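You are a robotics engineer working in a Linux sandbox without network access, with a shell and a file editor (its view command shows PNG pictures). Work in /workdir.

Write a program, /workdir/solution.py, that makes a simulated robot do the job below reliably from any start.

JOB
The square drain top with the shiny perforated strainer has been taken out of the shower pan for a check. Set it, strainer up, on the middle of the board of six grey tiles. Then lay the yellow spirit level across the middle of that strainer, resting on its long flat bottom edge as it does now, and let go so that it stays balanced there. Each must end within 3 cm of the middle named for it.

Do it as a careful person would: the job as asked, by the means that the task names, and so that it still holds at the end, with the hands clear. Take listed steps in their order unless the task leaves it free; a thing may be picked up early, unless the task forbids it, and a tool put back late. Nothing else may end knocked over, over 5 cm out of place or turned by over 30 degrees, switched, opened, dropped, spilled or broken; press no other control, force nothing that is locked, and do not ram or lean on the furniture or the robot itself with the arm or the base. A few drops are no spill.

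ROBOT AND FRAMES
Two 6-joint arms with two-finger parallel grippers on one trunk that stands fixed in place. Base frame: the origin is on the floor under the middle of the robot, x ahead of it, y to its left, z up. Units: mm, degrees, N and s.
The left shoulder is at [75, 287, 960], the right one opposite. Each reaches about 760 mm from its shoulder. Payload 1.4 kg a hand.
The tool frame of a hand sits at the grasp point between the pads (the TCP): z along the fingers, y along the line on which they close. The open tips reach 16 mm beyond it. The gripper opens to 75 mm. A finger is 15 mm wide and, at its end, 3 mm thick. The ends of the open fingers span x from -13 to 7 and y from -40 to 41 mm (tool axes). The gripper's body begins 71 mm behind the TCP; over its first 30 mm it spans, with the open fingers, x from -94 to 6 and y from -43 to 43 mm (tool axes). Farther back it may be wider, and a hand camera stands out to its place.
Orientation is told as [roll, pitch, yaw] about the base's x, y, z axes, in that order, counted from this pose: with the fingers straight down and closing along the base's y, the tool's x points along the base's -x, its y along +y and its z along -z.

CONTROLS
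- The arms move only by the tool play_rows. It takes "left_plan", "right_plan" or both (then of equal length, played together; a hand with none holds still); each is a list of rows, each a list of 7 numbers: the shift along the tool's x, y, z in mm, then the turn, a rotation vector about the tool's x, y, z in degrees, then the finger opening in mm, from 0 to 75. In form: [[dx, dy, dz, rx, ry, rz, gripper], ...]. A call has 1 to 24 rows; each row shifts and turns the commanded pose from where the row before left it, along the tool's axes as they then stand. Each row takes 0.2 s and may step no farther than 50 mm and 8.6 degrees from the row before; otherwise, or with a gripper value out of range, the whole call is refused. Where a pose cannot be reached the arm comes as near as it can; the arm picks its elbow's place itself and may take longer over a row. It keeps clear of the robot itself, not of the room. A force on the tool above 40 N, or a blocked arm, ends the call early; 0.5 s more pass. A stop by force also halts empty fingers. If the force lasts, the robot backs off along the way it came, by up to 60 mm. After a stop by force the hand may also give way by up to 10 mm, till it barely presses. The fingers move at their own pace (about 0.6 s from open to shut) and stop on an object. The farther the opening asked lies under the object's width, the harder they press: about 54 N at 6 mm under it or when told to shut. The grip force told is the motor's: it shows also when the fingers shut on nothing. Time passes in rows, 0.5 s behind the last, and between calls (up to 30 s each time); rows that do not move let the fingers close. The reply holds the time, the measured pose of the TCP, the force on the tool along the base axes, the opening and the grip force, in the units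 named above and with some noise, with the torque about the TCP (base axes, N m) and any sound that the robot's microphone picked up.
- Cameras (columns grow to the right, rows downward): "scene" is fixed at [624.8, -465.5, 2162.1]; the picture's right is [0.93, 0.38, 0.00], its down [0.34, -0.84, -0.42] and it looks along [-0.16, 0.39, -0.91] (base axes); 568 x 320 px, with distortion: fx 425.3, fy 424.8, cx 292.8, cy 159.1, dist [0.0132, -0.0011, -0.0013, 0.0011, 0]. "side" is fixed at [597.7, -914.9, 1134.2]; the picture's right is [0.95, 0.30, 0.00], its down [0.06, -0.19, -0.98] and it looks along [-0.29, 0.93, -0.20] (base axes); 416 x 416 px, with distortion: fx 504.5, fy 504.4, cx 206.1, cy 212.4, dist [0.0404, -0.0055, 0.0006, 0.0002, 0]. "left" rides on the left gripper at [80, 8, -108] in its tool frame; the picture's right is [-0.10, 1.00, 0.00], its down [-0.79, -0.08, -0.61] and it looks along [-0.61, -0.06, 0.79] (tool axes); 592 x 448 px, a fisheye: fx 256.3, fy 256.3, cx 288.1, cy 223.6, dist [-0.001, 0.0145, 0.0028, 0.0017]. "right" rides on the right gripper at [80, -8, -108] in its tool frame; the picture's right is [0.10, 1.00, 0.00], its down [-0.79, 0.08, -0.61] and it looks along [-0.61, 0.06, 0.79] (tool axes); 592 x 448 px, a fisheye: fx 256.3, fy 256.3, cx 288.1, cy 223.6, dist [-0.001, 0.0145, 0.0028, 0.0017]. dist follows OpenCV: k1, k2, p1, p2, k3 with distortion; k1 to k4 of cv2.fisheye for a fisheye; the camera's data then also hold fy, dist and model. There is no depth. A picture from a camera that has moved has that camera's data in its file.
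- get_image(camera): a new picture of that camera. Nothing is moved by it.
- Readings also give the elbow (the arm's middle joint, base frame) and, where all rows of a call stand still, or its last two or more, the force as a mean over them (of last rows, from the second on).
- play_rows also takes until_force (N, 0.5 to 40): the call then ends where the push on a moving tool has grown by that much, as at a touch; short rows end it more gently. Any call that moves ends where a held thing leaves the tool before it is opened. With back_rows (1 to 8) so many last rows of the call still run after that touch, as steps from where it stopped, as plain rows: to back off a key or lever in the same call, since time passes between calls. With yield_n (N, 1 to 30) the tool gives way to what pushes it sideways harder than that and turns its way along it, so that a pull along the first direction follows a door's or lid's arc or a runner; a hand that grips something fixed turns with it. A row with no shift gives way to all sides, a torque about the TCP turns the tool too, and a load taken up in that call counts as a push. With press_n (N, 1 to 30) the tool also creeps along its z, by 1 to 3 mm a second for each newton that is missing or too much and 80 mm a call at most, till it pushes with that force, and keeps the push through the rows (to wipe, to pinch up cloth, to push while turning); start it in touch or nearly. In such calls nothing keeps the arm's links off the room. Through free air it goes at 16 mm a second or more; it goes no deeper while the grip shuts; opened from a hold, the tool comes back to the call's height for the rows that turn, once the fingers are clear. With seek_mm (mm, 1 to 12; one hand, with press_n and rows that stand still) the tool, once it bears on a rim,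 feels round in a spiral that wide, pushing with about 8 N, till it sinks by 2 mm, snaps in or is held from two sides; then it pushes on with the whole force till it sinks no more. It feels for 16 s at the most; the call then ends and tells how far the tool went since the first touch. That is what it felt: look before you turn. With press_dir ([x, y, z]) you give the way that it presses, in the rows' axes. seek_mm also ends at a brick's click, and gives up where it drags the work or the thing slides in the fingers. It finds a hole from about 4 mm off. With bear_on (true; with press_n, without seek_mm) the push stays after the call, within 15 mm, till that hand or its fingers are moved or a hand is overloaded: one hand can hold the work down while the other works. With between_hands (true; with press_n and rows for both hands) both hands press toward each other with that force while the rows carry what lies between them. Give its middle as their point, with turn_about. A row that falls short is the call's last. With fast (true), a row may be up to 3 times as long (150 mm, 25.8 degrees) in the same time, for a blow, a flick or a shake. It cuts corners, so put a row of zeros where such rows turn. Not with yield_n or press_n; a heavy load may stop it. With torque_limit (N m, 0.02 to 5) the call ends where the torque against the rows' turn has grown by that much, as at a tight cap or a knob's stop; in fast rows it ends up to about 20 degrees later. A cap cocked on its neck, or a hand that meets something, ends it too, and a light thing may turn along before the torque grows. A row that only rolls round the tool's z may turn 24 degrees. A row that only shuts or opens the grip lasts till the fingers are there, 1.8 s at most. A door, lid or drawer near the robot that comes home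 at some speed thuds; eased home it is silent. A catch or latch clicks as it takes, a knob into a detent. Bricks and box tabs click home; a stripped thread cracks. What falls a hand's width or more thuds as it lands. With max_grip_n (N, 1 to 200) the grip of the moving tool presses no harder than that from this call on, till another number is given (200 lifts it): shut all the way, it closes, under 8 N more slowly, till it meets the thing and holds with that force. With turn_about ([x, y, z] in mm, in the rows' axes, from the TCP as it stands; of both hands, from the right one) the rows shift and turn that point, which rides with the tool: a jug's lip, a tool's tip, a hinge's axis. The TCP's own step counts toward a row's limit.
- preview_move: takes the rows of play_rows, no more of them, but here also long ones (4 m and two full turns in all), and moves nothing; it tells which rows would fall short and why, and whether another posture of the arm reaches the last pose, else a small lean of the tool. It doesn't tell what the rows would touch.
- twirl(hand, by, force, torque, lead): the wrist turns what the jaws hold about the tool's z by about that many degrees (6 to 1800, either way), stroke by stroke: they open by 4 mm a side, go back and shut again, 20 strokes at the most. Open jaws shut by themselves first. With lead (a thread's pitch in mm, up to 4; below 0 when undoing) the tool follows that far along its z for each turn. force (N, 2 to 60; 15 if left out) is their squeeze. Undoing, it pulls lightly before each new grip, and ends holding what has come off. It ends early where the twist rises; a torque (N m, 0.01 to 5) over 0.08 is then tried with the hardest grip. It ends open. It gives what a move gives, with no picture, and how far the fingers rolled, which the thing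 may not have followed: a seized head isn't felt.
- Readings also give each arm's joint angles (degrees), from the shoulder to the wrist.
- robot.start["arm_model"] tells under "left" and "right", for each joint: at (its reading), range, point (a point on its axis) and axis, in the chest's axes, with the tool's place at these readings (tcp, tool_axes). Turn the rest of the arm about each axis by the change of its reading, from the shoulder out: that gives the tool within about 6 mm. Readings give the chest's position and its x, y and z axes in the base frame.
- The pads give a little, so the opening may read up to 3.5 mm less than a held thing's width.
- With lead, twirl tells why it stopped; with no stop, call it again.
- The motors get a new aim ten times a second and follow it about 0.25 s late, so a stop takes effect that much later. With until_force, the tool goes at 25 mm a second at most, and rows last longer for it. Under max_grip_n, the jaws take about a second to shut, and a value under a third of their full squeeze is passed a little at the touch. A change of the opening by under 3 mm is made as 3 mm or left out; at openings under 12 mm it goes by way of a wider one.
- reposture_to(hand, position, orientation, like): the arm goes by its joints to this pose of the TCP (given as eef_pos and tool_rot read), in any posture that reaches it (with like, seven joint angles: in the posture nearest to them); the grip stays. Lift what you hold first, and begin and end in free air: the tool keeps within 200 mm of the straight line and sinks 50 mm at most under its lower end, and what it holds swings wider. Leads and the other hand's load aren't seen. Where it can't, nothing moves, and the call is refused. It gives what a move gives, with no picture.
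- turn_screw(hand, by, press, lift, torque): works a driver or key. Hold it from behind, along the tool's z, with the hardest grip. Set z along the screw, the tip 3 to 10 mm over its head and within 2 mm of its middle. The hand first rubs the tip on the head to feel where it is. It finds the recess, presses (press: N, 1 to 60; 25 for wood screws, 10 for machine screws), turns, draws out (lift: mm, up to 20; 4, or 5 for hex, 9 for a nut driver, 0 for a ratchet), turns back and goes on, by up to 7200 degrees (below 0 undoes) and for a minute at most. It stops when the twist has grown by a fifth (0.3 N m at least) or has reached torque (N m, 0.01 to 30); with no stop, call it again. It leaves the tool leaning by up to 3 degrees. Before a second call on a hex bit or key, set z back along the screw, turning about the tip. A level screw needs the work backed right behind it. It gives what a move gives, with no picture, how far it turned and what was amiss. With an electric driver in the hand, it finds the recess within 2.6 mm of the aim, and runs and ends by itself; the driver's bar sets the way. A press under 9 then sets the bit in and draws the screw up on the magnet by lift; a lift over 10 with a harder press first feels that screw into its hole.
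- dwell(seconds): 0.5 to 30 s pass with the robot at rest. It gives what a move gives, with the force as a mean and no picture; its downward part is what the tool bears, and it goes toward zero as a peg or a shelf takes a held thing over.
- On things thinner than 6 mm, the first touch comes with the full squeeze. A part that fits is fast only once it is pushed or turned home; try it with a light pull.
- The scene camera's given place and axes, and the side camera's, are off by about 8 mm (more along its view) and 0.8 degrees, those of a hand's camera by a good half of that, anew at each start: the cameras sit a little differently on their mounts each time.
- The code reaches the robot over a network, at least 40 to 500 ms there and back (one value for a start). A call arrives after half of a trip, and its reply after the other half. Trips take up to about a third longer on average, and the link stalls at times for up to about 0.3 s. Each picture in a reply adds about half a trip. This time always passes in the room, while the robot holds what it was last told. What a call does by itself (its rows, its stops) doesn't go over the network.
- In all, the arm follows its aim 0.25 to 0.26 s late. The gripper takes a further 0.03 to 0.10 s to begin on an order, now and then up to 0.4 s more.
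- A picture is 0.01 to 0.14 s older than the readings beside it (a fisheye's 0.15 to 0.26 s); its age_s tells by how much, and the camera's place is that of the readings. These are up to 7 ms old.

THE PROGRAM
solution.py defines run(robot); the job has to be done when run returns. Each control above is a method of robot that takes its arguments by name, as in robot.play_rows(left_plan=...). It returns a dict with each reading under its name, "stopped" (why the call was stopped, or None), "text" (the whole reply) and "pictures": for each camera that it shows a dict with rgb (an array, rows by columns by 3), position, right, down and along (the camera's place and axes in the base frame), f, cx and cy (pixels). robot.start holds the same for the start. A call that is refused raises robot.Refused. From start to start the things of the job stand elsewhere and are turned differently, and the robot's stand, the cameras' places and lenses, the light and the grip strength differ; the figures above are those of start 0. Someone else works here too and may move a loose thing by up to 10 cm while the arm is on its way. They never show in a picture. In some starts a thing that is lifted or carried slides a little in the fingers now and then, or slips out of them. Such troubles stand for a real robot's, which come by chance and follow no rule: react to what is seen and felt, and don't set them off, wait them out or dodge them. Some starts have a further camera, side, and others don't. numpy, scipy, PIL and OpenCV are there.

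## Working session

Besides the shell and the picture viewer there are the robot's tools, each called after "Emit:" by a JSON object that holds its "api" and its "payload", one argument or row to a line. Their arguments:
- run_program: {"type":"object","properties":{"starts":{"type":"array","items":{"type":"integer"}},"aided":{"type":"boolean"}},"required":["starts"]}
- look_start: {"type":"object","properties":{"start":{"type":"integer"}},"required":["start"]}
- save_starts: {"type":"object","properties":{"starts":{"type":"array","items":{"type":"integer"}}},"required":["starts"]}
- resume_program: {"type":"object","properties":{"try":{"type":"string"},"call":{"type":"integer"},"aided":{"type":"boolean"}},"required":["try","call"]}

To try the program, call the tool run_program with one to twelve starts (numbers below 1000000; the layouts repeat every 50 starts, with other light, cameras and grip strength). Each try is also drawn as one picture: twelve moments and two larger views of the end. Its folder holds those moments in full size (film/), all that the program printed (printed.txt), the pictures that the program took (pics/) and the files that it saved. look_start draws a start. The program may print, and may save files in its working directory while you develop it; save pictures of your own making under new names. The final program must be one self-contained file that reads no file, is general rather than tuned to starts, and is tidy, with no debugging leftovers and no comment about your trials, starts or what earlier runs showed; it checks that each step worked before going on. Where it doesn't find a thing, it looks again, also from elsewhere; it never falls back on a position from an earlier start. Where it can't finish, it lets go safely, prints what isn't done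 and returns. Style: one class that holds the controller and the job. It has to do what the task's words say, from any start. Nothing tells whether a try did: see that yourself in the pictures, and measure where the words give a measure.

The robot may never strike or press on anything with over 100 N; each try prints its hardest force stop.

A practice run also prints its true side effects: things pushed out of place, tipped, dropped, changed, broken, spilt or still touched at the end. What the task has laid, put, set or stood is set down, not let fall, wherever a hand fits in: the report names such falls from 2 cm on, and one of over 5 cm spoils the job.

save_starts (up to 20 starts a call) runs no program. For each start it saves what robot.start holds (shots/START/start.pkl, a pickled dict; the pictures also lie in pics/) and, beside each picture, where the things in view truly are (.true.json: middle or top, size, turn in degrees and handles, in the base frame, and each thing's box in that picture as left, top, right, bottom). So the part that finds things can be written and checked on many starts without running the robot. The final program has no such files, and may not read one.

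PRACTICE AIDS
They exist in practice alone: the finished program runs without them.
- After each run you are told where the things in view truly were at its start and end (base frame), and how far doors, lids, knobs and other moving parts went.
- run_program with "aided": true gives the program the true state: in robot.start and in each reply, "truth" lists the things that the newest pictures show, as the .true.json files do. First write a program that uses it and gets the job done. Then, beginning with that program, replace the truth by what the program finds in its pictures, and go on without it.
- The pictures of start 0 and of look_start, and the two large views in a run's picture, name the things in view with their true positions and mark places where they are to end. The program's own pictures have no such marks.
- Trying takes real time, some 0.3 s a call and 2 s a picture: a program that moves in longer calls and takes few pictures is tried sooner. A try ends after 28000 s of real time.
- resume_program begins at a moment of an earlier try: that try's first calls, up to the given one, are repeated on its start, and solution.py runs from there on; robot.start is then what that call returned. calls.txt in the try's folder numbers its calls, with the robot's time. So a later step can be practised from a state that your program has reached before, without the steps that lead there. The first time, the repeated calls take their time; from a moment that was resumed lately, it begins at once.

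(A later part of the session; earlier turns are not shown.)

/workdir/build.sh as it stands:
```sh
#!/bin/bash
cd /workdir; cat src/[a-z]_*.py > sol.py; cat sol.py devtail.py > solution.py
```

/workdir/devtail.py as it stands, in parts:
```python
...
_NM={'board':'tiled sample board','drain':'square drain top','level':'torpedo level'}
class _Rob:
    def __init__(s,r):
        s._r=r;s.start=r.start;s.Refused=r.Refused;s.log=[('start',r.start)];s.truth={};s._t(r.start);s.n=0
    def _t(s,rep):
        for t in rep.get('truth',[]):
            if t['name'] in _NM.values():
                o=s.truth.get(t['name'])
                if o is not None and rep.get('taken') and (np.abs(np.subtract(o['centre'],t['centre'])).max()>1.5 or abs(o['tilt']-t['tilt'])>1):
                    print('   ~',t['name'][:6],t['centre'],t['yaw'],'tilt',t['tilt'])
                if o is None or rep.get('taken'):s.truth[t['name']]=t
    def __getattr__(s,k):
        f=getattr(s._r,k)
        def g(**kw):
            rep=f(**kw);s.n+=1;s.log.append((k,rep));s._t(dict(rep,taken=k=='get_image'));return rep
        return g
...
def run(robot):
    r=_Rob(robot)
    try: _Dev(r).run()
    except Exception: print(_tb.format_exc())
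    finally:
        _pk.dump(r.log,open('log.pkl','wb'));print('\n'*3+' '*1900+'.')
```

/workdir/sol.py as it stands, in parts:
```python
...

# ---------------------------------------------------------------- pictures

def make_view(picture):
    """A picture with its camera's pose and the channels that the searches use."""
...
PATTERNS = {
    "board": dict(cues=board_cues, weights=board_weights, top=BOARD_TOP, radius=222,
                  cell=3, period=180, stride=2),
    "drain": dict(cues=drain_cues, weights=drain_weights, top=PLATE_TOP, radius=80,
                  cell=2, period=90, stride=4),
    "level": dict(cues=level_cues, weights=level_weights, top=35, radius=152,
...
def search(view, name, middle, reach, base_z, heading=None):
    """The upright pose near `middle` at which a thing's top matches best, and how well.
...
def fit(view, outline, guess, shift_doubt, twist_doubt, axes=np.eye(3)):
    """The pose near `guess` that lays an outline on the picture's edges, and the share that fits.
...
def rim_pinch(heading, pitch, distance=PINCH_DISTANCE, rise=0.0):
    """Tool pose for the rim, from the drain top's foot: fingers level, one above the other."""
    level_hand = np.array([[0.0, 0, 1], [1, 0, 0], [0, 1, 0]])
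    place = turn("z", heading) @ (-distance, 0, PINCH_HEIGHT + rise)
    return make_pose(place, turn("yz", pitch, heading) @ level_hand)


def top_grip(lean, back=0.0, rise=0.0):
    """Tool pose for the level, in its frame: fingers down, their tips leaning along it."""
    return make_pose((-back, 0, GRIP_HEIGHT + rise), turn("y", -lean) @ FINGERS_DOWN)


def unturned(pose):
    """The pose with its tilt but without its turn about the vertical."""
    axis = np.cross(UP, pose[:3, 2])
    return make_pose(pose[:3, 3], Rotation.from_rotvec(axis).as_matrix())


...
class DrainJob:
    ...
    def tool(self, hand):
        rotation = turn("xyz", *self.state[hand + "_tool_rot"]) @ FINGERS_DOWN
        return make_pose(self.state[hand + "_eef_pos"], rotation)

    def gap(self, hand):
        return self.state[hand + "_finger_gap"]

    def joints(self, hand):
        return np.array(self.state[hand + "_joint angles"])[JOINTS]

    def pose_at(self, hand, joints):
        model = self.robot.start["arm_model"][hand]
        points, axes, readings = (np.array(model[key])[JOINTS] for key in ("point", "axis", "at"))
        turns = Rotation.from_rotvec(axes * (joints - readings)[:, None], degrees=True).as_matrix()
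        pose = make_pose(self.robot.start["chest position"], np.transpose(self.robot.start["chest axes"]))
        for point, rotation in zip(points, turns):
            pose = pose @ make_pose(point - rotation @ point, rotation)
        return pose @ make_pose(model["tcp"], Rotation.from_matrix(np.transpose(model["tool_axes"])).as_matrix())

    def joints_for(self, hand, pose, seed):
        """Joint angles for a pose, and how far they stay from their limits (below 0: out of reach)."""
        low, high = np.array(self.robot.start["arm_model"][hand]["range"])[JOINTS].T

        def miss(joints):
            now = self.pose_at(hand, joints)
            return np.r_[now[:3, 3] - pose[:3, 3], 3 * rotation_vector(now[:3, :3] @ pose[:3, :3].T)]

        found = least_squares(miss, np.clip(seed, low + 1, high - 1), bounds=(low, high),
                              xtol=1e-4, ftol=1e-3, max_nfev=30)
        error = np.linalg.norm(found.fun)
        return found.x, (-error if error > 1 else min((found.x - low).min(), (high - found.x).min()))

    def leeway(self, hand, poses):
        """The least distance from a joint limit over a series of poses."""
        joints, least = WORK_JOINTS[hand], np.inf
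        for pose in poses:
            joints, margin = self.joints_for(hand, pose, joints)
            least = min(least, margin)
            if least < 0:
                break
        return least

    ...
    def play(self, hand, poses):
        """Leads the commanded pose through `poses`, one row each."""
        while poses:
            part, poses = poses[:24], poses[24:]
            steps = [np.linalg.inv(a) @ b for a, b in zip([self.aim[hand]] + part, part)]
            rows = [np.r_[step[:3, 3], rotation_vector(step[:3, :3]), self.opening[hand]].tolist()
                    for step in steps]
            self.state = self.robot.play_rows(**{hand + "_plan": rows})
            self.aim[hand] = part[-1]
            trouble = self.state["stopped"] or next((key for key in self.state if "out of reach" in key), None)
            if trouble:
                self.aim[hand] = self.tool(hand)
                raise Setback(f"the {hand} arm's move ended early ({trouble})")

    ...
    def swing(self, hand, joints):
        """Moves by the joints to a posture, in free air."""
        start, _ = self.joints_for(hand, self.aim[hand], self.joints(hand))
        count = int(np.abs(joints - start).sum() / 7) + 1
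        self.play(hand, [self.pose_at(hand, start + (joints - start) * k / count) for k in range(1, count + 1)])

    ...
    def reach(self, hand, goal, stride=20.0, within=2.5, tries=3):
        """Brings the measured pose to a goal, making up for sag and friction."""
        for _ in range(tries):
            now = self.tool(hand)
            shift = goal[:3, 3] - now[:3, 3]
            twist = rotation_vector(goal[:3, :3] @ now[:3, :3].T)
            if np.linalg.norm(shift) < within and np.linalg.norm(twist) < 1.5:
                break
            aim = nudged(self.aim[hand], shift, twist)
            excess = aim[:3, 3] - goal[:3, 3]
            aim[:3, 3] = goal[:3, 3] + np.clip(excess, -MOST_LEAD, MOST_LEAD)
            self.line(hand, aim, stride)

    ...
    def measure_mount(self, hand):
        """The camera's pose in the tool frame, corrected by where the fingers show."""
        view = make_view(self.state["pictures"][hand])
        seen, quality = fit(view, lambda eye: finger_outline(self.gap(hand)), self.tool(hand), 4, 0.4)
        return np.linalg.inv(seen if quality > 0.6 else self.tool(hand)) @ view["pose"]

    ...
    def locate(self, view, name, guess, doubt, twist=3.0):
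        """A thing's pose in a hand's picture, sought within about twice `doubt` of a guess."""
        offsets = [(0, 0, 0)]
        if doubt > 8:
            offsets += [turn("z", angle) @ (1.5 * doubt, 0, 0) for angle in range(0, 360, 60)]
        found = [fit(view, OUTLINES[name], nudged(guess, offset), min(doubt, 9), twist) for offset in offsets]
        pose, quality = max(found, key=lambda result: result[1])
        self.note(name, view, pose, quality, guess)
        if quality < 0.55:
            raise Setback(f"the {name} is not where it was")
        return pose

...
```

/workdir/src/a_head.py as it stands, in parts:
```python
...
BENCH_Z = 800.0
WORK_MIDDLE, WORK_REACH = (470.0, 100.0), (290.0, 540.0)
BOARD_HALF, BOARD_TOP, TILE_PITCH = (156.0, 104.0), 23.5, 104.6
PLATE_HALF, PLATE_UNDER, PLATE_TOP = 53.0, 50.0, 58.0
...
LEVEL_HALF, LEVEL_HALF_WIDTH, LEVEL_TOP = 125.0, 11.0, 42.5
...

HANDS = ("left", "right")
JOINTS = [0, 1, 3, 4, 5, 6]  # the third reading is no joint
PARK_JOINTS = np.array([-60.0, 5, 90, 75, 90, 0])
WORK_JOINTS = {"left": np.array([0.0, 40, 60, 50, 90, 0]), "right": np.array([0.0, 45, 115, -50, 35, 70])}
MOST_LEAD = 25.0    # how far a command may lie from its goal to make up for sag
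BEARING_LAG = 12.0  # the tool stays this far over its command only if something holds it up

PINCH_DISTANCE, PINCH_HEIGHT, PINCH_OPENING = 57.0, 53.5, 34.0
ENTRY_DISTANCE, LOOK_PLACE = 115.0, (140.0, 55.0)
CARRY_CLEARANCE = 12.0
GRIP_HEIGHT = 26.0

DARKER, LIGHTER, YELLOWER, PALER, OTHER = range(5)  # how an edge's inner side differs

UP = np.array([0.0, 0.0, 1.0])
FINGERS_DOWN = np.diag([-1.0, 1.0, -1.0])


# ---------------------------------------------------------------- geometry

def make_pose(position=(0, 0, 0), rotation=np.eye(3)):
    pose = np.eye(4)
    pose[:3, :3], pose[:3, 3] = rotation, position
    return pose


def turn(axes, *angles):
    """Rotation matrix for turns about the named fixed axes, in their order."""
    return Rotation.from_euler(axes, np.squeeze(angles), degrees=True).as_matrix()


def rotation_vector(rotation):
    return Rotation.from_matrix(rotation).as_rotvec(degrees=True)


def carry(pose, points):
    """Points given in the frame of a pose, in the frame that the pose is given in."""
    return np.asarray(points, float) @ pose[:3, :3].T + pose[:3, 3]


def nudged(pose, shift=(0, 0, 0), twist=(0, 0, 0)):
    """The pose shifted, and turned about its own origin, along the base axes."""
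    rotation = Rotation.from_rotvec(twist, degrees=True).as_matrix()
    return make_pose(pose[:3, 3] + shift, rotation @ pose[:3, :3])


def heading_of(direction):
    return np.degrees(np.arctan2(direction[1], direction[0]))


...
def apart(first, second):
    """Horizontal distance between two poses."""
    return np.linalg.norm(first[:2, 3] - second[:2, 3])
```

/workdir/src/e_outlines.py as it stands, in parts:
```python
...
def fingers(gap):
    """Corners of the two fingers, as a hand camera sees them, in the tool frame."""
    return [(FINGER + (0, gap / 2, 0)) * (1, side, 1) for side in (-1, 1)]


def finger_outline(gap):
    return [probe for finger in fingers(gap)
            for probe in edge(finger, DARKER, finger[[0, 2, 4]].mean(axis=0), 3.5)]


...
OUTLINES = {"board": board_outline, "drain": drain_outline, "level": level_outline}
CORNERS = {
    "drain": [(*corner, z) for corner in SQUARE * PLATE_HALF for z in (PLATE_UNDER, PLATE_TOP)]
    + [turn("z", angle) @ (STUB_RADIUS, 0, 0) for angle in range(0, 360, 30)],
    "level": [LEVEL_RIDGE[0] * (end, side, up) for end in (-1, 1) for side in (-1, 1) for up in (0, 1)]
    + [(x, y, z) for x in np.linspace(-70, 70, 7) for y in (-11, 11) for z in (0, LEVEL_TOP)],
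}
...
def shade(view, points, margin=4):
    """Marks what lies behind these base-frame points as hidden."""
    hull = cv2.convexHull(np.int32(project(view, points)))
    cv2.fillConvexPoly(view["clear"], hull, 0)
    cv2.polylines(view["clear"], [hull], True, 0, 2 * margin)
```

```bash
cd /workdir && python - <<'EOF'
p='src/a_head.py';s=open(p).read()
a=s.index('HANDS = ');b=s.index('DARKER, ')
s=s[:a]+'''HANDS = ("left", "right")
JOINTS = [0, 1, 3, 4, 5, 6]  # the third reading belongs to no joint
PARK_JOINTS = np.array([-60.0, 5, 90, 75, 90, 0])
WORK_JOINTS = {"left": np.array([0.0, 40, 60, 50, 90, 0]),
               "right": np.array([0.0, 45, 115, -50, 35, 70])}
OVERVIEWS = {"left": (330.0, 220.0, 1030.0), "right": (330.0, -120.0, 1030.0)}
MOST_LEAD = 25.0     # how far a command may lie from its goal to make up for sag
BEARING_LAG = 20.0   # a descent falls this far behind only if something holds the load up

OPENING = {"left": 40.0, "right": 34.0}
HELD_GAP = {"left": (15.0, 26.0), "right": (5.0, 14.0)}
PINCH_DISTANCE, PINCH_HEIGHT, PINCH_ENTRY = 56.0, 53.5, 115.0
PINCH_LOOK = (140.0, 55.0)   # distance and rise
GRIP_HEIGHT = 28.0
GRIP_LOOK = (45.0, 125.0)    # way back and rise
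CLEARANCE = 19.0             # under a load that is carried over something

LEAST_MATCH = {"level": 0.74, "drain": 0.65, "board": 0.42}
LEAST_FIT = 0.6
CENTRED = 18.0       # a thing that lies farther off its middle is placed again
ROUNDS = 12

'''+s[b:]
s=s.replace('''def heading_of(''','''def placed(pose, heading=0.0, rise=0.0):
    """An upright pose over the origin of another."""
    return make_pose(pose[:3, 3] + rise * UP, turn("z", heading))


def heading_of(''')
open(p,'w').write(s)
EOF
cat > src/f_job.py <<'EOF'


# ---------------------------------------------------------------- grips

def rim_pinch(heading, pitch, distance=PINCH_DISTANCE, rise=0.0):
    """Tool pose for the rim, from the drain top's foot: fingers level, one above the other."""
    level_hand = np.array([[0.0, 0, 1], [1, 0, 0], [0, 1, 0]])
    place = turn("z", heading) @ (-distance, 0, PINCH_HEIGHT + rise)
    return make_pose(place, turn("yz", pitch, heading) @ level_hand)


def top_grip(lean, back=0.0, rise=0.0):
    """Tool pose for the level, in its frame: fingers down, their tips leaning along it."""
    return make_pose((-back, 0, GRIP_HEIGHT + rise), turn("y", -lean) @ FINGERS_DOWN)


def unturned(pose):
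    """The pose with its tilt but without its turn about the vertical."""
    return make_pose(pose[:3, 3], Rotation.from_rotvec(np.cross(UP, pose[:3, 2])).as_matrix())


def unrolled(level):
    """The level's pose turned upright about its top, which a camera above it sees best."""
    upright = placed(level @ make_pose(LEVEL_TOP * UP), heading_of(level[:3, 0]))
    return upright @ make_pose(-LEVEL_TOP * UP)


# ---------------------------------------------------------------- the controller and the job

class DrainJob:
    """A step that does not work out raises RuntimeError; the job then looks at the bench anew."""

    def __init__(self, robot):
        self.robot = robot
        self.state = robot.start
        self.aim = {hand: self.tool(hand) for hand in HANDS}
        self.opening = {hand: self.gap(hand) for hand in HANDS}
        self.mount = {hand: self.measure_mount(hand) for hand in HANDS}
        self.in_hand = np.eye(4)     # the load's pose in the tool frame
        self.source = np.eye(4)      # where the load was taken from
        self.level_source = None     # where the level lay on the bench

    # ------------------------------------------------------------ readings and kinematics

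    def tool(self, hand):
        rotation = turn("xyz", *self.state[hand + "_tool_rot"]) @ FINGERS_DOWN
        return make_pose(self.state[hand + "_eef_pos"], rotation)

    def gap(self, hand):
        return self.state[hand + "_finger_gap"]

    def joints(self, hand):
        return np.array(self.state[hand + "_joint angles"])[JOINTS]

    def holds(self, hand):
        return self.opening[hand] == 0 and self.gap(hand) > HELD_GAP[hand][0]

    def pose_at(self, hand, joints):
        start = self.robot.start
        model = start["arm_model"][hand]
        points, axes, readings = (np.array(model[key])[JOINTS] for key in ("point", "axis", "at"))
        turns = Rotation.from_rotvec(axes * (joints - readings)[:, None], degrees=True).as_matrix()
        pose = make_pose(start["chest position"], np.transpose(start["chest axes"]))
        for point, rotation in zip(points, turns):
            pose = pose @ make_pose(point - rotation @ point, rotation)
        tool_axes = Rotation.from_matrix(np.transpose(model["tool_axes"])).as_matrix()
        return pose @ make_pose(model["tcp"], tool_axes)

    def joints_for(self, hand, pose, seed):
        """Joint angles for a pose, and their least distance from a limit (below 0: no reach)."""
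        low, high = np.array(self.robot.start["arm_model"][hand]["range"])[JOINTS].T

        def miss(joints):
            shift, twist = difference(self.pose_at(hand, joints), pose)
            return np.r_[shift, 3 * twist]

        found = least_squares(miss, np.clip(seed, low + 1, high - 1), bounds=(low, high),
                              xtol=1e-4, ftol=1e-3, max_nfev=30)
        error = np.linalg.norm(found.fun)
        return found.x, -error if error > 1 else np.min([found.x - low, high - found.x])

    def leeway(self, hand, poses):
        """The least distance from a joint limit over a series of poses."""
        joints, least = WORK_JOINTS[hand], np.inf
        for pose in poses:
            joints, margin = self.joints_for(hand, pose, joints)
            least = min(least, margin)
            if least < 0:
                break
        return least

    # ------------------------------------------------------------ motion

    def play(self, hand, poses):
        """Leads the commanded pose through `poses`, one row each."""
        while poses:
            part, poses = poses[:24], poses[24:]
            steps = [np.linalg.inv(a) @ b for a, b in zip([self.aim[hand]] + part, part)]
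            rows = [np.r_[step[:3, 3], rotation_vector(step[:3, :3]), self.opening[hand]].tolist()
                    for step in steps]
            self.state = self.robot.play_rows(**{hand + "_plan": rows})
            cut_short = self.state["stopped"] or any("out of reach" in key for key in self.state)
            self.aim[hand] = self.tool(hand) if cut_short else part[-1]
            if self.state["stopped"]:
                raise RuntimeError(f"the {hand} arm was stopped: {self.state['stopped']}")
            if cut_short and poses:
                raise RuntimeError(f"the {hand} arm's way leads out of its reach")

    def line(self, hand, goal, stride=20.0):
        """Moves the commanded pose straight to a goal, by at most `stride` a row."""
        start = self.aim[hand]
        shift, twist = difference(start, goal)
        count = 1 + int(max(np.linalg.norm(shift), 3.3 * np.linalg.norm(twist)) / stride)
        parts = np.arange(1, count + 1) / count
        self.play(hand, [nudged(start, part * shift, part * twist) for part in parts])

    def swing(self, hand, joints):
        """Moves by the joints to a posture, in free air."""
        start, _ = self.joints_for(hand, self.aim[hand], self.joints(hand))
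        count = 1 + int(np.abs(joints - start).sum() / 7)
        parts = np.arange(1, count + 1) / count
        self.play(hand, [self.pose_at(hand, start + part * (joints - start)) for part in parts])

    def swing_to(self, hand, pose, seed):
        joints, margin = self.joints_for(hand, pose, seed)
        if margin < 0:
            raise RuntimeError(f"the {hand} arm cannot reach the pose that it needs")
        self.swing(hand, joints)

    def reach(self, hand, goal, stride=12.0, tries=3):
        """Brings the measured pose to a goal, making up for sag and friction."""
        for _ in range(tries):
            shift, twist = difference(self.tool(hand), goal)
            if np.linalg.norm(shift) < 2.5 and np.linalg.norm(twist) < 1.5:
                return
            aim = nudged(self.aim[hand], shift, twist)
            aim[:3, 3] = np.clip(aim[:3, 3], goal[:3, 3] - MOST_LEAD, goal[:3, 3] + MOST_LEAD)
            self.line(hand, aim, stride)
        if np.linalg.norm(difference(self.tool(hand), goal)[0]) > 12 and tries > 1:
            raise RuntimeError(f"the {hand} hand does not get to its place")

    def grip(self, hand, opening):
        self.opening[hand] = opening
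        self.play(hand, [self.aim[hand]] * 4)

    def take(self, hand, thing):
        """Shuts the fingers on the thing that is seen at this pose."""
        self.source = thing
        self.in_hand = np.linalg.inv(self.tool(hand)) @ thing
        self.grip(hand, 0.0)
        if not HELD_GAP[hand][0] < self.gap(hand) < HELD_GAP[hand][1]:
            self.grip(hand, OPENING[hand])
            raise RuntimeError(f"the {hand} hand did not get its grip")

    def set_down(self, hand, drop):
        """Lowers the load onto what lies about `drop` under it, till that bears it; lets go."""
        top, lowered = self.tool(hand)[2, 3], 0.0
        while True:
            sunk = top - self.tool(hand)[2, 3]
            if lowered - sunk > BEARING_LAG:
                break
            if sunk > drop + 25:
                raise RuntimeError("nothing bears the load where it was to be set down")
            step = np.clip(drop - sunk, 6, 10)
            self.line(hand, nudged(self.aim[hand], -step * UP), 3)
            lowered += step
        rest = self.tool(hand)
        self.opening[hand] = OPENING[hand]
        self.play(hand, [nudged(self.aim[hand], (rest[2, 3] + 4 - self.aim[hand][2, 3]) * UP)] * 4)
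        self.reach(hand, rest, 6, tries=1)

    def back_out(self, hand):
        """Draws the fingers straight back and lifts the hand over everything on the bench."""
        self.line(hand, self.aim[hand] @ make_pose((0, 0, -62)), 10)
        if hand == "right":
            self.line(hand, nudged(self.aim[hand], 110 * UP, 10 * self.aim[hand][:3, 0]))
        else:
            self.line(hand, nudged(self.aim[hand], max(0, 960 - self.aim[hand][2, 3]) * UP))

    def park(self, hand):
        if np.abs(self.joints(hand) - PARK_JOINTS).max() > 10:
            self.swing(hand, PARK_JOINTS)

    # ------------------------------------------------------------ seeing

    def measure_mount(self, hand):
        """The camera's pose in the tool frame, corrected by where the fingers show."""
        view = make_view(self.state["pictures"][hand])
        tool = self.tool(hand)
        seen, quality = fit(view, lambda eye: finger_outline(self.gap(hand)), tool, 4, 0.4)
        return np.linalg.inv(seen if quality > LEAST_FIT else tool) @ view["pose"]

    def view(self, camera):
        view = make_view(self.robot.get_image(camera=camera)["pictures"][camera])
        if camera in HANDS:
            tool = self.tool(camera)
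            view["pose"] = tool @ self.mount[camera]
            view["clear"][int(0.67 * len(view["clear"])):] = 0
            for finger in fingers(self.gap(camera)):
                shade(view, carry(tool, finger))
        return view

    def locate(self, view, name, guess, doubt):
        """A thing's pose in a hand's picture, sought within about three times `doubt`."""
        offsets = [(0, 0, 0)]
        if doubt > 8:
            offsets += [turn("z", angle) @ (1.5 * doubt, 0, 0) for angle in range(0, 360, 60)]
        found = [fit(view, OUTLINES[name], nudged(guess, offset), min(doubt, 9), min(doubt / 3, 3))
                 for offset in offsets]
        pose, quality = max(found, key=lambda result: result[1])
        self.note(name, view, pose, quality, guess)
        if quality < LEAST_FIT:
            raise RuntimeError(f"the {name} is not where it was")
        return pose

    def check_load(self, hand, name):
        """Looks how the load sits in the fingers now; gives the view, with the load shaded."""
        if not self.holds(hand):
            raise RuntimeError(f"the {name} has slipped out of the fingers")
        view, tool = self.view(hand), self.tool(hand)
        for slides in ((0,), (-24, -12, 12, 24)):
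            guesses = [tool @ make_pose(rotation=turn("y", slide)) @ self.in_hand for slide in slides]
            found = [fit(view, OUTLINES[name], guess, (6, 2, 6), (2, 5, 2), tool[:3, :3])
                     for guess in guesses]
            pose, quality = max(found, key=lambda result: result[1])
            self.note(name, view, pose, quality, tool @ self.in_hand)
            if quality > LEAST_FIT:
                self.in_hand = np.linalg.inv(tool) @ pose
                shade(view, carry(pose, CORNERS[name]))
                return view
        raise RuntimeError(f"the {name} does not sit in the fingers as it did")

    def note(self, *args):
        pass

    def overview(self, camera):
        """A view of the whole bench from the scene camera, or from a hand held high over it."""
        if camera not in HANDS:
            return self.view(camera)
        self.opening[camera] = 75.0
        pose = make_pose(OVERVIEWS[camera], turn("y", -25) @ FINGERS_DOWN)
        self.swing_to(camera, pose, WORK_JOINTS["left"])
        view = self.view(camera)
        self.park(camera)
        return view

    def survey(self):
        """Poses of the board, the drain top and the level."""
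        found = {}
        for camera in ("scene", "left", "right"):
            view = self.overview(camera)
            seen = find_things(view, self.note)
            found.update(seen)
            if len(found) == 3:
                self.note("survey", found["board"], found["drain"], found["level"], (0, 0, 0))
                return found["board"], found["drain"], found["level"]
        raise RuntimeError("the " + " and the ".join(set(PATTERNS) - set(found)) + " cannot be seen")

    # ------------------------------------------------------------ the drain top

    def plan_pinch(self, foot, corner=None):
        """Heading and pitch of a flat pinch, near a corner, that leaves the joints room."""
        places = ((PINCH_DISTANCE, 0), (PINCH_DISTANCE, 50), (PINCH_ENTRY, 0), PINCH_LOOK)
        best = (-np.inf, None)
        for pitch in (5, 8, 11):
            for heading in range(10, 116, 5):
                room = self.leeway("right", [foot @ rim_pinch(heading, pitch, *at) for at in places])
                off_corner = 0 if corner is None else abs((heading - corner + 45) % 90 - 45)
                merit = min(room, 14) + 0.02 * room - 0.25 * off_corner - 1.2 * pitch
                if room > 2 and merit > best[0]:
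                    best = (merit, (heading, pitch))
            if best[0] > 14 - 1.2 * (pitch + 3):
                break
        if best[1] is None:
            raise RuntimeError("the right hand cannot reach where the drain top is or is to go")
        self.note("plan", best)
        return best[1]

    def pick_drain(self, drain):
        """Pinches the rim from the side; gives the pose at which the hand saw the drain top."""
        hand = "right"
        heading, pitch = self.plan_pinch(placed(drain), heading_of(drain[:3, 0]) + 45)
        self.opening[hand] = OPENING[hand]
        above = placed(drain) @ rim_pinch(heading, pitch + 10, PINCH_LOOK[0], 130)
        self.swing_to(hand, above, WORK_JOINTS[hand])
        self.line(hand, placed(drain) @ rim_pinch(heading, pitch, *PINCH_LOOK))
        drain = self.locate(self.view(hand), "drain", drain, 15)
        for distance in (PINCH_ENTRY, 85, PINCH_DISTANCE):
            self.reach(hand, unturned(drain) @ rim_pinch(heading, pitch, distance))
            drain = self.locate(self.view(hand), "drain", drain, 4)
        self.take(hand, drain)
        return drain

    def hover_drain(self, foot, rotation):
        """Brings the held drain top's foot to a place, with the tool turned as given."""
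        self.reach("right", make_pose(foot - rotation @ self.in_hand[:3, 3], rotation), 16)
        self.check_load("right", "drain")

    def follow_board(self, board):
        """The board's pose as the scene camera shows it now, if it has been moved."""
        view = self.view("scene")
        now, match = search(view, "board", board[:2, 3], 130, BENCH_Z)
        before, old_match = search(view, "board", board[:2, 3], 6, BENCH_Z, heading_of(board[:3, 0]))
        self.note("follow", match, old_match, now[:3, 3] - board[:3, 3])
        return now if match > max(0.9 * LEAST_MATCH["board"], old_match + 0.08) else board

    def move_drain(self, board, drain):
        hand = "right"
        pinch = rim_pinch(*self.plan_pinch(placed(board, rise=BOARD_TOP)))
        error = self.pick_drain(drain)[:3, 3] - drain[:3, 3]
        over = (BOARD_TOP + CLEARANCE) * UP + error
        self.hover_drain(np.r_[drain[:2, 3], BENCH_Z] + over, self.aim[hand][:3, :3])
        for _ in range(4):
            self.hover_drain(board[:3, 3] + over, pinch[:3, :3])
            now = self.follow_board(board)
            if now is not board:
                board = now
                pinch = rim_pinch(*self.plan_pinch(placed(board, rise=BOARD_TOP)))
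            elif apart(self.tool(hand) @ self.in_hand, nudged(board, over)) < 6:
                break
        self.set_down(hand, CLEARANCE)
        self.back_out(hand)

    # ------------------------------------------------------------ the level

    def plan_grip(self, level, target):
        """The level's pose, turned so that the left hand can take it, and the hand's lean."""
        if level[:2, 0] @ (level[:2, 3] - self.shoulder()) < 0:
            level = nudged(level, twist=180 * UP)
        best = (0, None)
        for lean in (20, 25, 30, 35, 40):
            poses = [level @ top_grip(lean, *GRIP_LOOK), level @ top_grip(lean, -15),
                     level @ top_grip(lean, 0, 60), target @ top_grip(lean, -15, 35)]
            best = max(best, (min(self.leeway("left", poses), 10), lean), key=lambda plan: plan[0])
        if best[1] is None:
            raise RuntimeError("the left hand cannot reach where the level is or is to go")
        self.note("plan", best)
        return level, best[1]

    def shoulder(self):
        start = self.robot.start
        return np.add(start["chest position"], start["arm_model"]["left"]["point"][0])[:2]

    def pick_level(self, level, target):
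        """Takes the level by its middle; gives the pose at which the hand saw it."""
        hand = "left"
        level, lean = self.plan_grip(level, target)
        self.opening[hand] = 75.0
        self.swing_to(hand, level @ top_grip(lean, *GRIP_LOOK), WORK_JOINTS[hand])
        level = self.locate(self.view(hand), "level", level, 15)
        self.opening[hand] = OPENING[hand]
        for rise in (38, 0):
            self.reach(hand, unrolled(level) @ top_grip(lean, rise=rise))
            level = self.locate(self.view(hand), "level", unrolled(level), 5)
        self.take(hand, unrolled(level))
        return self.source

    def hover_level(self, pose, tries=3):
        """Brings the held level to a pose; gives the view from there."""
        self.reach("left", pose @ np.linalg.inv(self.in_hand), 16, tries)
        return self.check_load("left", "level")

    def move_level(self, drain, level):
        """Lays the level on the strainer; gives how far the hand saw it from the middle."""
        hand = "left"
        heading = heading_of(drain[:2, 3] - self.shoulder())
        target = placed(drain, heading, PLATE_TOP)
        seen = self.pick_level(level, target)
        error = seen[:3, 3] - level[:3, 3]
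        drain, target = nudged(drain, error), nudged(target, error)
        low = BENCH_Z + BOARD_TOP + CLEARANCE + error[2]
        if apart(seen, target) > 170:
            self.level_source = seen
            self.hover_level(nudged(seen, max(low - seen[2, 3], CLEARANCE) * UP))
            side = np.sign((seen[:3, 3] - target[:3, 3]) @ target[:3, 1])
            beside = target @ make_pose((0, 135 * side, low - target[2, 3]))
            self.hover_level(beside, 1)
        self.hover_level(nudged(self.tool(hand) @ self.in_hand, (target[2, 3] + 25 - (self.tool(hand) @ self.in_hand)[2, 3]) * UP))
        side = np.sign(((self.tool(hand) @ self.in_hand)[:3, 3] - target[:3, 3]) @ target[:3, 1])
        view = self.hover_level(target @ make_pose((-25, 70 * side, 28)), 1)
        drain = self.locate(view, "drain", drain, 15)
        for rise in (25, 12, 12, 12):
            target = unturned(drain) @ placed(np.eye(4), heading, PLATE_TOP)
            drain = self.locate(self.hover_level(target @ make_pose(rise * UP)), "drain", drain, 4)
            offset = (np.linalg.inv(unturned(drain)) @ self.tool(hand) @ self.in_hand)[:3, 3]
            if rise < 25 and np.linalg.norm(offset[:2]) < 6:
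                break
        self.set_down(hand, offset[2] - PLATE_TOP)
        laid = unturned(drain) @ make_pose((*offset[:2], PLATE_TOP), turn("z", heading))
        self.opening[hand] = 75.0
        self.back_out(hand)
        view = self.view(hand)
        laid = self.locate(view, "level", laid, 8)
        shade(view, carry(laid, CORNERS["level"]))
        drain = self.locate(view, "drain", drain, 8)
        offset = (np.linalg.inv(drain) @ laid)[:3, 3] - PLATE_TOP * UP
        self.note("laid", offset)
        return np.linalg.norm(offset)

    # ------------------------------------------------------------ the whole job

    def put_back(self, hand, pose):
        """Sets the load down at a pose that it had before."""
        goal = pose @ np.linalg.inv(self.in_hand)
        now = self.tool(hand)
        height = max(now[2, 3], goal[2, 3] + CLEARANCE)
        self.reach(hand, nudged(now, (height - now[2, 3]) * UP), tries=1)
        self.reach(hand, nudged(goal, (height - goal[2, 3]) * UP), 16)
        self.reach(hand, nudged(goal, CLEARANCE * UP), tries=1)
        self.set_down(hand, self.tool(hand)[2, 3] - goal[2, 3])

    def clear_hands(self):
        """Puts back whatever is held and takes both arms out of the way."""
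        for hand in HANDS:
            if self.holds(hand):
                self.put_back(hand, self.source)
            if self.tool(hand)[2, 3] < 945:
                self.back_out(hand)
            self.park(hand)

    def run(self):
        laid = False
        for _ in range(ROUNDS):
            try:
                self.clear_hands()
                if laid and level_on_board(self.view("scene"), self.note):
                    print("Done: the drain top stands on the board, with the level across it.")
                    return
                laid = False
                board, drain, level = self.survey()
                if apart(board, drain) < CENTRED:
                    laid = self.move_level(drain, level) < CENTRED
                elif apart(level, drain) < PLATE_HALF + LEVEL_HALF_WIDTH:
                    self.pick_level(level, self.level_source)
                    self.put_back("left", self.level_source)
                else:
                    self.move_drain(board, drain)
            except (RuntimeError, self.robot.Refused) as setback:
                print(f"Setback: {setback}.")
        self.clear_hands()
        print("Not done.")


def run(robot):
    DrainJob(robot).run()
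EOF
cat >> src/e_outlines.py <<'EOF'


# ---------------------------------------------------------------- the things on the bench

def find_things(view, note):
    """Poses of those things that show clearly, each at the height of what it stands on."""
    found = {}
    for name, base_z in (("level", BENCH_Z + 30), ("drain", BENCH_Z + 10), ("board", BENCH_Z)):
        pose, match = search(view, name, WORK_MIDDLE, WORK_REACH, base_z)
        note("match", name, round(match, 2), pose[:3, 3])
        if match > LEAST_MATCH[name]:
            found[name] = pose
            if name in CORNERS:
                shade(view, carry(pose, CORNERS[name]), 1)
    view["clear"][:] = 1
    drain_z = level_z = BENCH_Z
    if "drain" in found:
        if "board" in found:
            on_board = carry(np.linalg.inv(found["board"]), found["drain"][:3, 3])[:2]
            drain_z += BOARD_TOP * np.all(np.abs(on_board) < BOARD_HALF)
        found["drain"] = lowered(view, "drain", found["drain"], drain_z)
        if "level" in found:
            stacked = lowered(view, "level", found["level"], drain_z + PLATE_TOP)
            if apart(stacked, found["drain"]) < PLATE_HALF + LEVEL_HALF_WIDTH:
                level_z = stacked[2, 3]
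    if "level" in found:
        level = lowered(view, "level", found["level"], level_z)
        found["level"], _ = search(view, "level", level[:2, 3], 24, level_z, heading_of(level[:3, 0]))
    return found


def lowered(view, name, pose, base_z):
    """The pose at another height that shows a thing's top at the same place in the picture."""
    sight = carry(pose, PATTERNS[name]["top"] * UP) - view["pose"][:3, 3]
    return nudged(pose, sight * (base_z - pose[2, 3]) / sight[2])


def level_on_board(view, note):
    """Whether the level shows over the board's middle, at the height of the strainer."""
    level, match = search(view, "level", WORK_MIDDLE, WORK_REACH, BENCH_Z + BOARD_TOP + PLATE_TOP)
    shade(view, carry(level, CORNERS["level"]), 1)
    shade(view, carry(nudged(level, -PLATE_TOP * UP), CORNERS["drain"]), 1)
    board, board_match = search(view, "board", level[:2, 3], 130, BENCH_Z)
    note("final", round(match, 2), round(board_match, 2), round(apart(level, board)))
    return match > LEAST_MATCH["level"] and board_match > LEAST_MATCH["board"] and apart(level, board) < 1.5 * CENTRED
EOF
python - <<'EOF'
p='/workdir/src/a_head.py';s=open(p).read()
s=s.replace('''def placed(''','''def difference(start, goal):
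    """The shift and the twist that `nudged` needs to take one pose to another."""
    return goal[:3, 3] - start[:3, 3], rotation_vector(goal[:3, :3] @ start[:3, :3].T)


def placed(''')
open(p,'w').write(s)
p='/workdir/devtail.py';s=open(p).read()
s=s.replace("_NM={","_out=open('dev.txt','w');_print=print\ndef _p(*a):_print(*a,file=_out,flush=True)\ndef print(*a):_p('>>',*a);_print(*a)\n_NM={",1)
a=s.index('class _Rob');s=s[:a]+s[a:].replace("print(","_p(").replace("_p('\\n'*3+' '*1900+'.')","pass").replace("_p(_tb.format_exc())","print(_tb.format_exc())")
open(p,'w').write(s)
EOF
./build.sh; python -c "import sol"; tail -8 devtail.py
```

```text
            _p(f'  FIT#{s.robot.n} {name} q{q:.2f}',p[:3,3],f'yaw {heading_of(p[:3,0]):.0f} up',np.degrees(p[:2,2]),'d',p[:3,3]-g[:3,3],*(('e',carry(p,h*UP)-t['centre']) if t else ()))
        else: _p('  NOTE',name,*a)
def run(robot):
    r=_Rob(robot)
    try: _Dev(r).run()
    except Exception: print(_tb.format_exc())
    finally:
        _pk.dump(r.log,open('log.pkl','wb'));pass
```

Emit:
{"api": "run_program", "payload": {
  "starts": [12,15,16,17],
  "aided": true
}}

```text
start 12: the program ran to its end; ended at 3 s after 13 calls; force stops 0; side effects: none; picture: runs/010_start12/film.png
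truly, at the start (base frame, mm): square drain top middle [530.0, -220.0, 829.0], turned -90.0 degrees; tiled sample board middle [484.0, 88.0, 812.0], turned 76.0 degrees; torpedo level middle [421.0, 302.0, 821.0], turned 0.0 degrees; cement board middle [480.0, -705.0, 806.0], turned -90.0 degrees; chrome strainer middle [530.0, -220.0, 856.0], turned -90.0 degrees
truly, at the end (base frame, mm): square drain top middle [530.0, -220.0, 829.0], turned -90.0 degrees; tiled sample board middle [484.0, 88.0, 812.0], turned 76.0 degrees; torpedo level middle [421.0, 302.0, 821.0], turned 0.0 degrees; cement board middle [480.0, -705.0, 806.0], turned -90.0 degrees; chrome strainer middle [530.0, -220.0, 856.0], turned -90.0 degrees
Setback: 75.1 is not a number from 0 to 75.
Setback: 75.1 is not a number from 0 to 75.
Setback: 75.1 is not a number from 0 to 75.
Setback: 75.1 is not a number from 0 to 75.
Setback: 75.1 is not a number from 0 to 75.
Setback: 75.1 is not a number from 0 to 75.
Setback: 75.1 is not a number from 0 to 75.
Setback: 75.1 is not a number from 0 to 75.
Setback: 75.1 is not a number from 0 to 75.
Setback: 75.1 is not a number from 0 to 75.
Setback: 75.1 is not a number from 0 to 75.
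Setback: 75.1 is not a number from 0 to 75.
Traceback (most recent call last):
  File "solution.py", line 935, in run
    try: _Dev(r).run()
         ~~~~~~~~~~~^^
  File "solution.py", line 886, in run
    self.clear_hands()
    ~~~~~~~~~~~~~~~~^^
  File "solution.py", line 865, in clear_hands
    self.park(hand)
    ~~~~~~~~~^^^^^^
  File "solution.py", line 628, in park
    self.swing(hand, PARK_JOINTS)
    ~~~~~~~~~~^^^^^^^^^^^^^^^^^^^
  File "solution.py", line 568, in swing
    self.play(hand, [self.pose_at(hand, start + part * (joints - start)) for part in parts])
    ~~~~~~~~~^^^^^^^^^^^^^^^^^^^^^^^^^^^^^^^^^^^^^^^^^^^^^^^^^^^^^^^^^^^^^^^^^^^^^^^^^^^^^^^
  File "solution.py", line 918, in play
    try: super().play(hand,poses,*a,**k)
         ~~~~~~~~~~~~^^^^^^^^^^^^^^^^^^^
  File "solution.py", line 547, in play
    self.state = self.robot.play_rows(**{hand + "_plan": rows})
                 ~~~~~~~~~~~~~~~~~~~~^^^^^^^^^^^^^^^^^^^^^^^^^^
  File "solution.py", line 914, in g
    rep=f(**kw);s.n+=1;s.log.append((k,rep));s._t(dict(rep,taken=k=='get_image'));return rep
Refused: 75.1 is not a number from 0 to 75

start 15: the program ran to its end; ended at 121 s after 78 calls; force stops 0; side effects: none; picture: runs/010_start15/film.png
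truly, at the start (base frame, mm): square drain top middle [580.0, -170.0, 829.0], turned -90.0 degrees; tiled sample board middle [519.0, 86.0, 812.0], turned 77.0 degrees; torpedo level middle [545.0, 316.0, 821.0], turned 0.0 degrees; cement board middle [530.0, -655.0, 806.0], turned -90.0 degrees; direction switch middle [486.0, -805.0, 827.0], slid to 0.0 (shut 0.0, open 14.0); chrome strainer middle [580.0, -170.0, 856.0], turned -90.0 degrees
truly, at the end (base frame, mm): square drain top middle [516.0, 86.0, 852.0], turned -65.0 degrees; tiled sample board middle [519.0, 86.0, 812.0], turned 77.0 degrees; torpedo level middle [515.0, 83.0, 903.0], turned -27.0 degrees; cement board middle [530.0, -655.0, 806.0], turned -90.0 degrees; direction switch middle [486.0, -805.0, 827.0], slid to 0.0 (shut 0.0, open 14.0); cordless driver middle [470.0, -886.0, 826.0], turned 6.0 degrees
truly, parts that move: direction switch slides from 0 (shut) to 14 (open) mm: 0 at the start, 0 to 0 on the way, 0 at the end; clutch ring turns from 0 (shut) to 180 (open) degrees: 0 at the start, 0 to 0 on the way, 0 at the end; driver chuck turns from 0 (shut) to 360 (open) degrees: 0 at the start, 0 to 0 on the way, 0 at the end; gauge power button slides from 0 (shut) to 2 (open) mm: -0 at the start, -0 to -0 on the way, -0 at the end; drain collar turns from -2 (shut) to 2 (open) degrees: -0.9 at the start, -0.9 to -0.9 on the way, -0.9 at the end; thread seat turns from -2 (shut) to 2 (open) degrees: 0.7 at the start, 0.7 to 0.7 on the way, 0.7 at the end
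Done: the drain top stands on the board, with the level across it.

start 16: the program ran to its end; ended at 133 s after 75 calls; force stops 0; side effects: none; picture: runs/010_start16/film.png
truly, at the start (base frame, mm): square drain top middle [530.0, -170.0, 829.0], turned -90.0 degrees; tiled sample board middle [448.0, 122.0, 812.0], turned 2.0 degrees; torpedo level middle [434.0, 410.0, 821.0], turned 0.0 degrees; cement board middle [480.0, -655.0, 806.0], turned -90.0 degrees; chrome strainer middle [530.0, -170.0, 856.0], turned -90.0 degrees; direction switch middle [436.0, -805.0, 827.0], slid to 0.0 (shut 0.0, open 14.0)
truly, at the end (base frame, mm): square drain top middle [454.0, 133.0, 852.0], turned -60.0 degrees; tiled sample board middle [448.0, 122.0, 812.0], turned 2.0 degrees; torpedo level middle [458.0, 131.0, 903.0], turned -23.0 degrees; cement board middle [480.0, -655.0, 806.0], turned -90.0 degrees; direction switch middle [436.0, -805.0, 827.0], slid to 0.0 (shut 0.0, open 14.0); cordless driver middle [420.0, -886.0, 826.0], turned 6.0 degrees; clutch ring middle [487.0, -829.0, 827.0], turned to 0.0 degrees (shut 0.0, open 180.0)
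truly, parts that move: direction switch slides from 0 (shut) to 14 (open) mm: 0 at the start, 0 to 0 on the way, 0 at the end; clutch ring turns from 0 (shut) to 180 (open) degrees: 0 at the start, 0 to 0 on the way, 0 at the end; driver trigger slides from 0 (shut) to 8 (open) mm: -0 at the start, -0 to -0 on the way, -0 at the end; driver chuck turns from 0 (shut) to 360 (open) degrees: 0 at the start, 0 to 0 on the way, 0 at the end; gauge power button slides from 0 (shut) to 2 (open) mm: -0 at the start, -0 to -0 on the way, -0 at the end
Done: the drain top stands on the board, with the level across it.

start 17: the program ran to its end; ended at 140 s after 73 calls; force stops 0; side effects: none; picture: runs/010_start17/film.png
truly, at the start (base frame, mm): square drain top middle [580.0, -220.0, 829.0], turned -90.0 degrees; tiled sample board middle [482.0, 116.0, 812.0], turned 12.0 degrees; torpedo level middle [458.0, 402.0, 821.0], turned 0.0 degrees; cement board middle [530.0, -705.0, 806.0], turned -90.0 degrees; chrome strainer middle [580.0, -220.0, 856.0], turned -90.0 degrees
truly, at the end (base frame, mm): square drain top middle [487.0, 115.0, 852.0], turned -54.0 degrees; tiled sample board middle [482.0, 116.0, 812.0], turned 12.0 degrees; torpedo level middle [489.0, 116.0, 903.0], turned -25.0 degrees; cement board middle [530.0, -705.0, 806.0], turned -90.0 degrees
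truly, parts that move: direction switch slides from 0 (shut) to 14 (open) mm: 0 at the start, 0 to 0 on the way, 0 at the end; gauge power button slides from 0 (shut) to 2 (open) mm: -0 at the start, -0 to -0 on the way, -0 at the end
Done: the drain top stands on the board, with the level across it.
```

```bash
cd /workdir && sed -i 's/self.opening = {hand: self.gap(hand) for hand in HANDS}/self.opening = dict.fromkeys(HANDS, 75.0)/' src/f_job.py && ./build.sh && cut -c1-150 runs/010_start16/dev.txt | grep -v '^#' ; cat > summ.py <<'EOF'
import sys,glob,re,pickle,numpy as np
NM={'board':'tiled sample board','drain':'square drain top','level':'torpedo level'}
for pat in sys.argv[1:]:
  for r in sorted(glob.glob(f'runs/{pat}*'),key=lambda r:(r[:8],int(r.split('start')[1].split('_')[0]))):
    t=open(r+'/dev.txt').read()
    q={n:[float(x) for x in re.findall(r'FIT#\d+ %s q([\d.]+)'%n,t)] for n in('drain','level')}
    ev=[re.sub(r' +~ ','',l).replace('.0','').replace(', ',',').replace('square','D').replace('torped','L').replace('tiled ','B').replace(' tilt ','t') for l in t.split('\n') if l.startswith('   ~ ')]
    tl=[max([int(e.split('t')[-1]) for e in ev if e[0]==c] or [0]) for c in 'DL']
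    print(r[5:].ljust(14),'qmin',[min(v or [0]) for v in q.values()],'tilt',tl,'laid',re.findall(r'laid (\[.*\])',t),'fin',re.findall(r'final (.*)',t),'Bmoved' if any(e[0]=='B' for e in ev) else '',re.findall(r'>> Setback: (.*)',t))
EOF
```

```text
  NOTE match level 1.03 [442. 384. 830.]
  NOTE match drain 1.23 [ 532. -176.  810.]
  NOTE match board 0.79 [452. 112. 800.]
SURVEY  board 0.00 [452. 112. 800.] 2 e[  4. -10.] drain 0.00 [ 532.4 -177.9  800. ] 76 e[ 2.4 -7.9] level 0.00 [440.6 395.  800. ] 0 e[  6.6 -15. ]
  NOTE plan (np.float64(8.42542012419367), (80, 5))
  NOTE plan (np.float64(0.6536818442050158), (50, 5))
  FIT#7 drain q0.95 [ 533.1 -172.   794.2] yaw 79 up [-1.1  1.4] d [ 0.7  5.9 -5.8] e [ 2.5 -1.3 -5.8]
  FIT#11 drain q0.97 [ 531.9 -169.3  794. ] yaw 79 up [-1.4  1.8] d [-1.2  2.7 -0.2] e [ 1.2  1.6 -6. ]
  FIT#13 drain q0.90 [ 531.9 -169.5  793.9] yaw 79 up [-1.5  1.7] d [ 0.  -0.2 -0.1] e [ 1.1  1.4 -6.1]
  FIT#16 drain q0.90 [ 531.8 -170.   793.8] yaw 78 up [-1.2  1.6] d [-0.1 -0.5 -0.1] e [ 1.2  0.9 -6.2]
   ~ square [532.0, -168.0, 863.0] -91.0 tilt 6
  FIT#21 drain q0.90 [ 532.3 -172.   830.1] yaw 76 up [0.  5.4] d [ 1.8 -1.9 -3.6] e [ 0.3 -1.2 -4. ]
   ~ square [451.0, 129.0, 868.0] -61.0 tilt 6
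  FIT#24 drain q0.78 [453.2 124.8 834.7] yaw 106 up [0.4 5.4] d [ 1.3  5.4 -1.7] e [ 2.4 -1.5 -4.4]
  NOTE follow 0.5017908215522766 0.5012299418449402 [0. 0. 0.]
   ~ square [454.0, 133.0, 852.0] -60.0 tilt 0
  NOTE match level 1.03 [442. 384. 830.]
  NOTE match drain 1.19 [458. 128. 810.]
  NOTE match board 0.73 [452. 112. 800.]
SURVEY  board 0.00 [452. 112. 800.] 2 e[  4. -10.] drain 0.00 [458.4 126.5 823.5] 16 e[ 4.4 -6.5] level 0.00 [440.6 395.  800. ] 0 e[  6.6 -15. ]
  NOTE plan (10, 20)
  FIT#41 level q0.97 [442.4 413.4 799.3] yaw -1 up [-1.9  1.9] d [ 1.8 18.5 -0.7] e [ 7.6  4.2 -0.2]
  FIT#44 level q1.00 [438.3 413.7 800.4] yaw 0 up [-1.5 -0.4] d [-2.6 -1.2  1.2] e [3.7 3.5 0.9]
  FIT#47 level q0.98 [437.4 411.8 801.6] yaw -0 up [-1.4 -0.4] d [ 0.2 -1.6  1.3] e [2.9 1.6 2.1]
   ~ torped [432.0, 410.0, 862.0] 1.0 tilt 1
  FIT#51 level q0.98 [437.  411.9 843.1] yaw 0 up [-1.3  0.1] d [2.1 0.6 0.4] e [4.5 2.  2.5]
   ~ torped [507.0, 275.0, 872.0] -23.0 tilt 0
  FIT#53 level q0.94 [511.4 272.7 852.6] yaw -23 up [-1.7 -0.4] d [-0.1  0.2  0.1] e [ 3.8 -2.5  2.1]
   ~ torped [509.0, 275.0, 926.0] -23.0 tilt 1
  FIT#56 level q0.98 [512.7 272.6 907.1] yaw -23 up [-1.4 -0.4] d [-0.2  0.1 -0.1] e [ 3.2 -2.5  2.6]
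   ~ torped [456.0, 221.0, 934.0] -24.0 tilt 2
  FIT#58 level q0.98 [459.  217.8 914.2] yaw -24 up [ 0.1 -0. ] d [-0.4  0.1  0.2] e [ 3.  -3.2  1.7]
  FIT#58 drain q0.95 [459.3 131.3 824.9] yaw 18 up [-2.  -0.5] d [  5.1 -11.6  -0.2] e [ 4.3 -1.9  1.9]
   ~ torped [455.0, 135.0, 926.0] -23.0 tilt 1
  FIT#61 level q0.96 [457.7 131.1 907.8] yaw -23 up [-1.9 -0.5] d [-0.6  0.2  0.5] e [ 1.9 -4.1  3.3]
  FIT#61 drain q0.91 [462.1 127.5 822.2] yaw 18 up [-2.  -0.6] d [ 2.8 -3.9 -2.7] e [ 7.1 -5.8 -0.8]
   ~ torped [457.0, 131.0, 909.0] -23.0 tilt 1
  FIT#64 level q0.98 [458.8 126.2 890.5] yaw -24 up [-1.8 -0.5] d [-0.  -0.1 -0.1] e [ 1.2 -4.9  3. ]
  FIT#64 drain q0.86 [462.7 127.3 822.3] yaw 18 up [-2.8 -1. ] d [ 0.5 -0.1  0.1] e [ 7.2 -6.1 -0.7]
   ~ torped [458.0, 131.0, 903.0] -23.0 tilt 0
  FIT#73 level q0.99 [461.2 126.5 884.9] yaw -24 up [-1.9 -0.1] d [1.9 0.1 4.7] e [ 2.5 -4.5  3.3]
  FIT#73 drain q0.94 [463.2 126.  822.5] yaw 17 up [-2.8  1.9] d [ 0.6 -1.4  0.2] e [ 7.8 -6.1 -0.5]
  NOTE laid [ 0.6 -1.7  4.3]
  NOTE final 1.14 0.73 13
>> Done: the drain top stands on the board, with the level across it.
```

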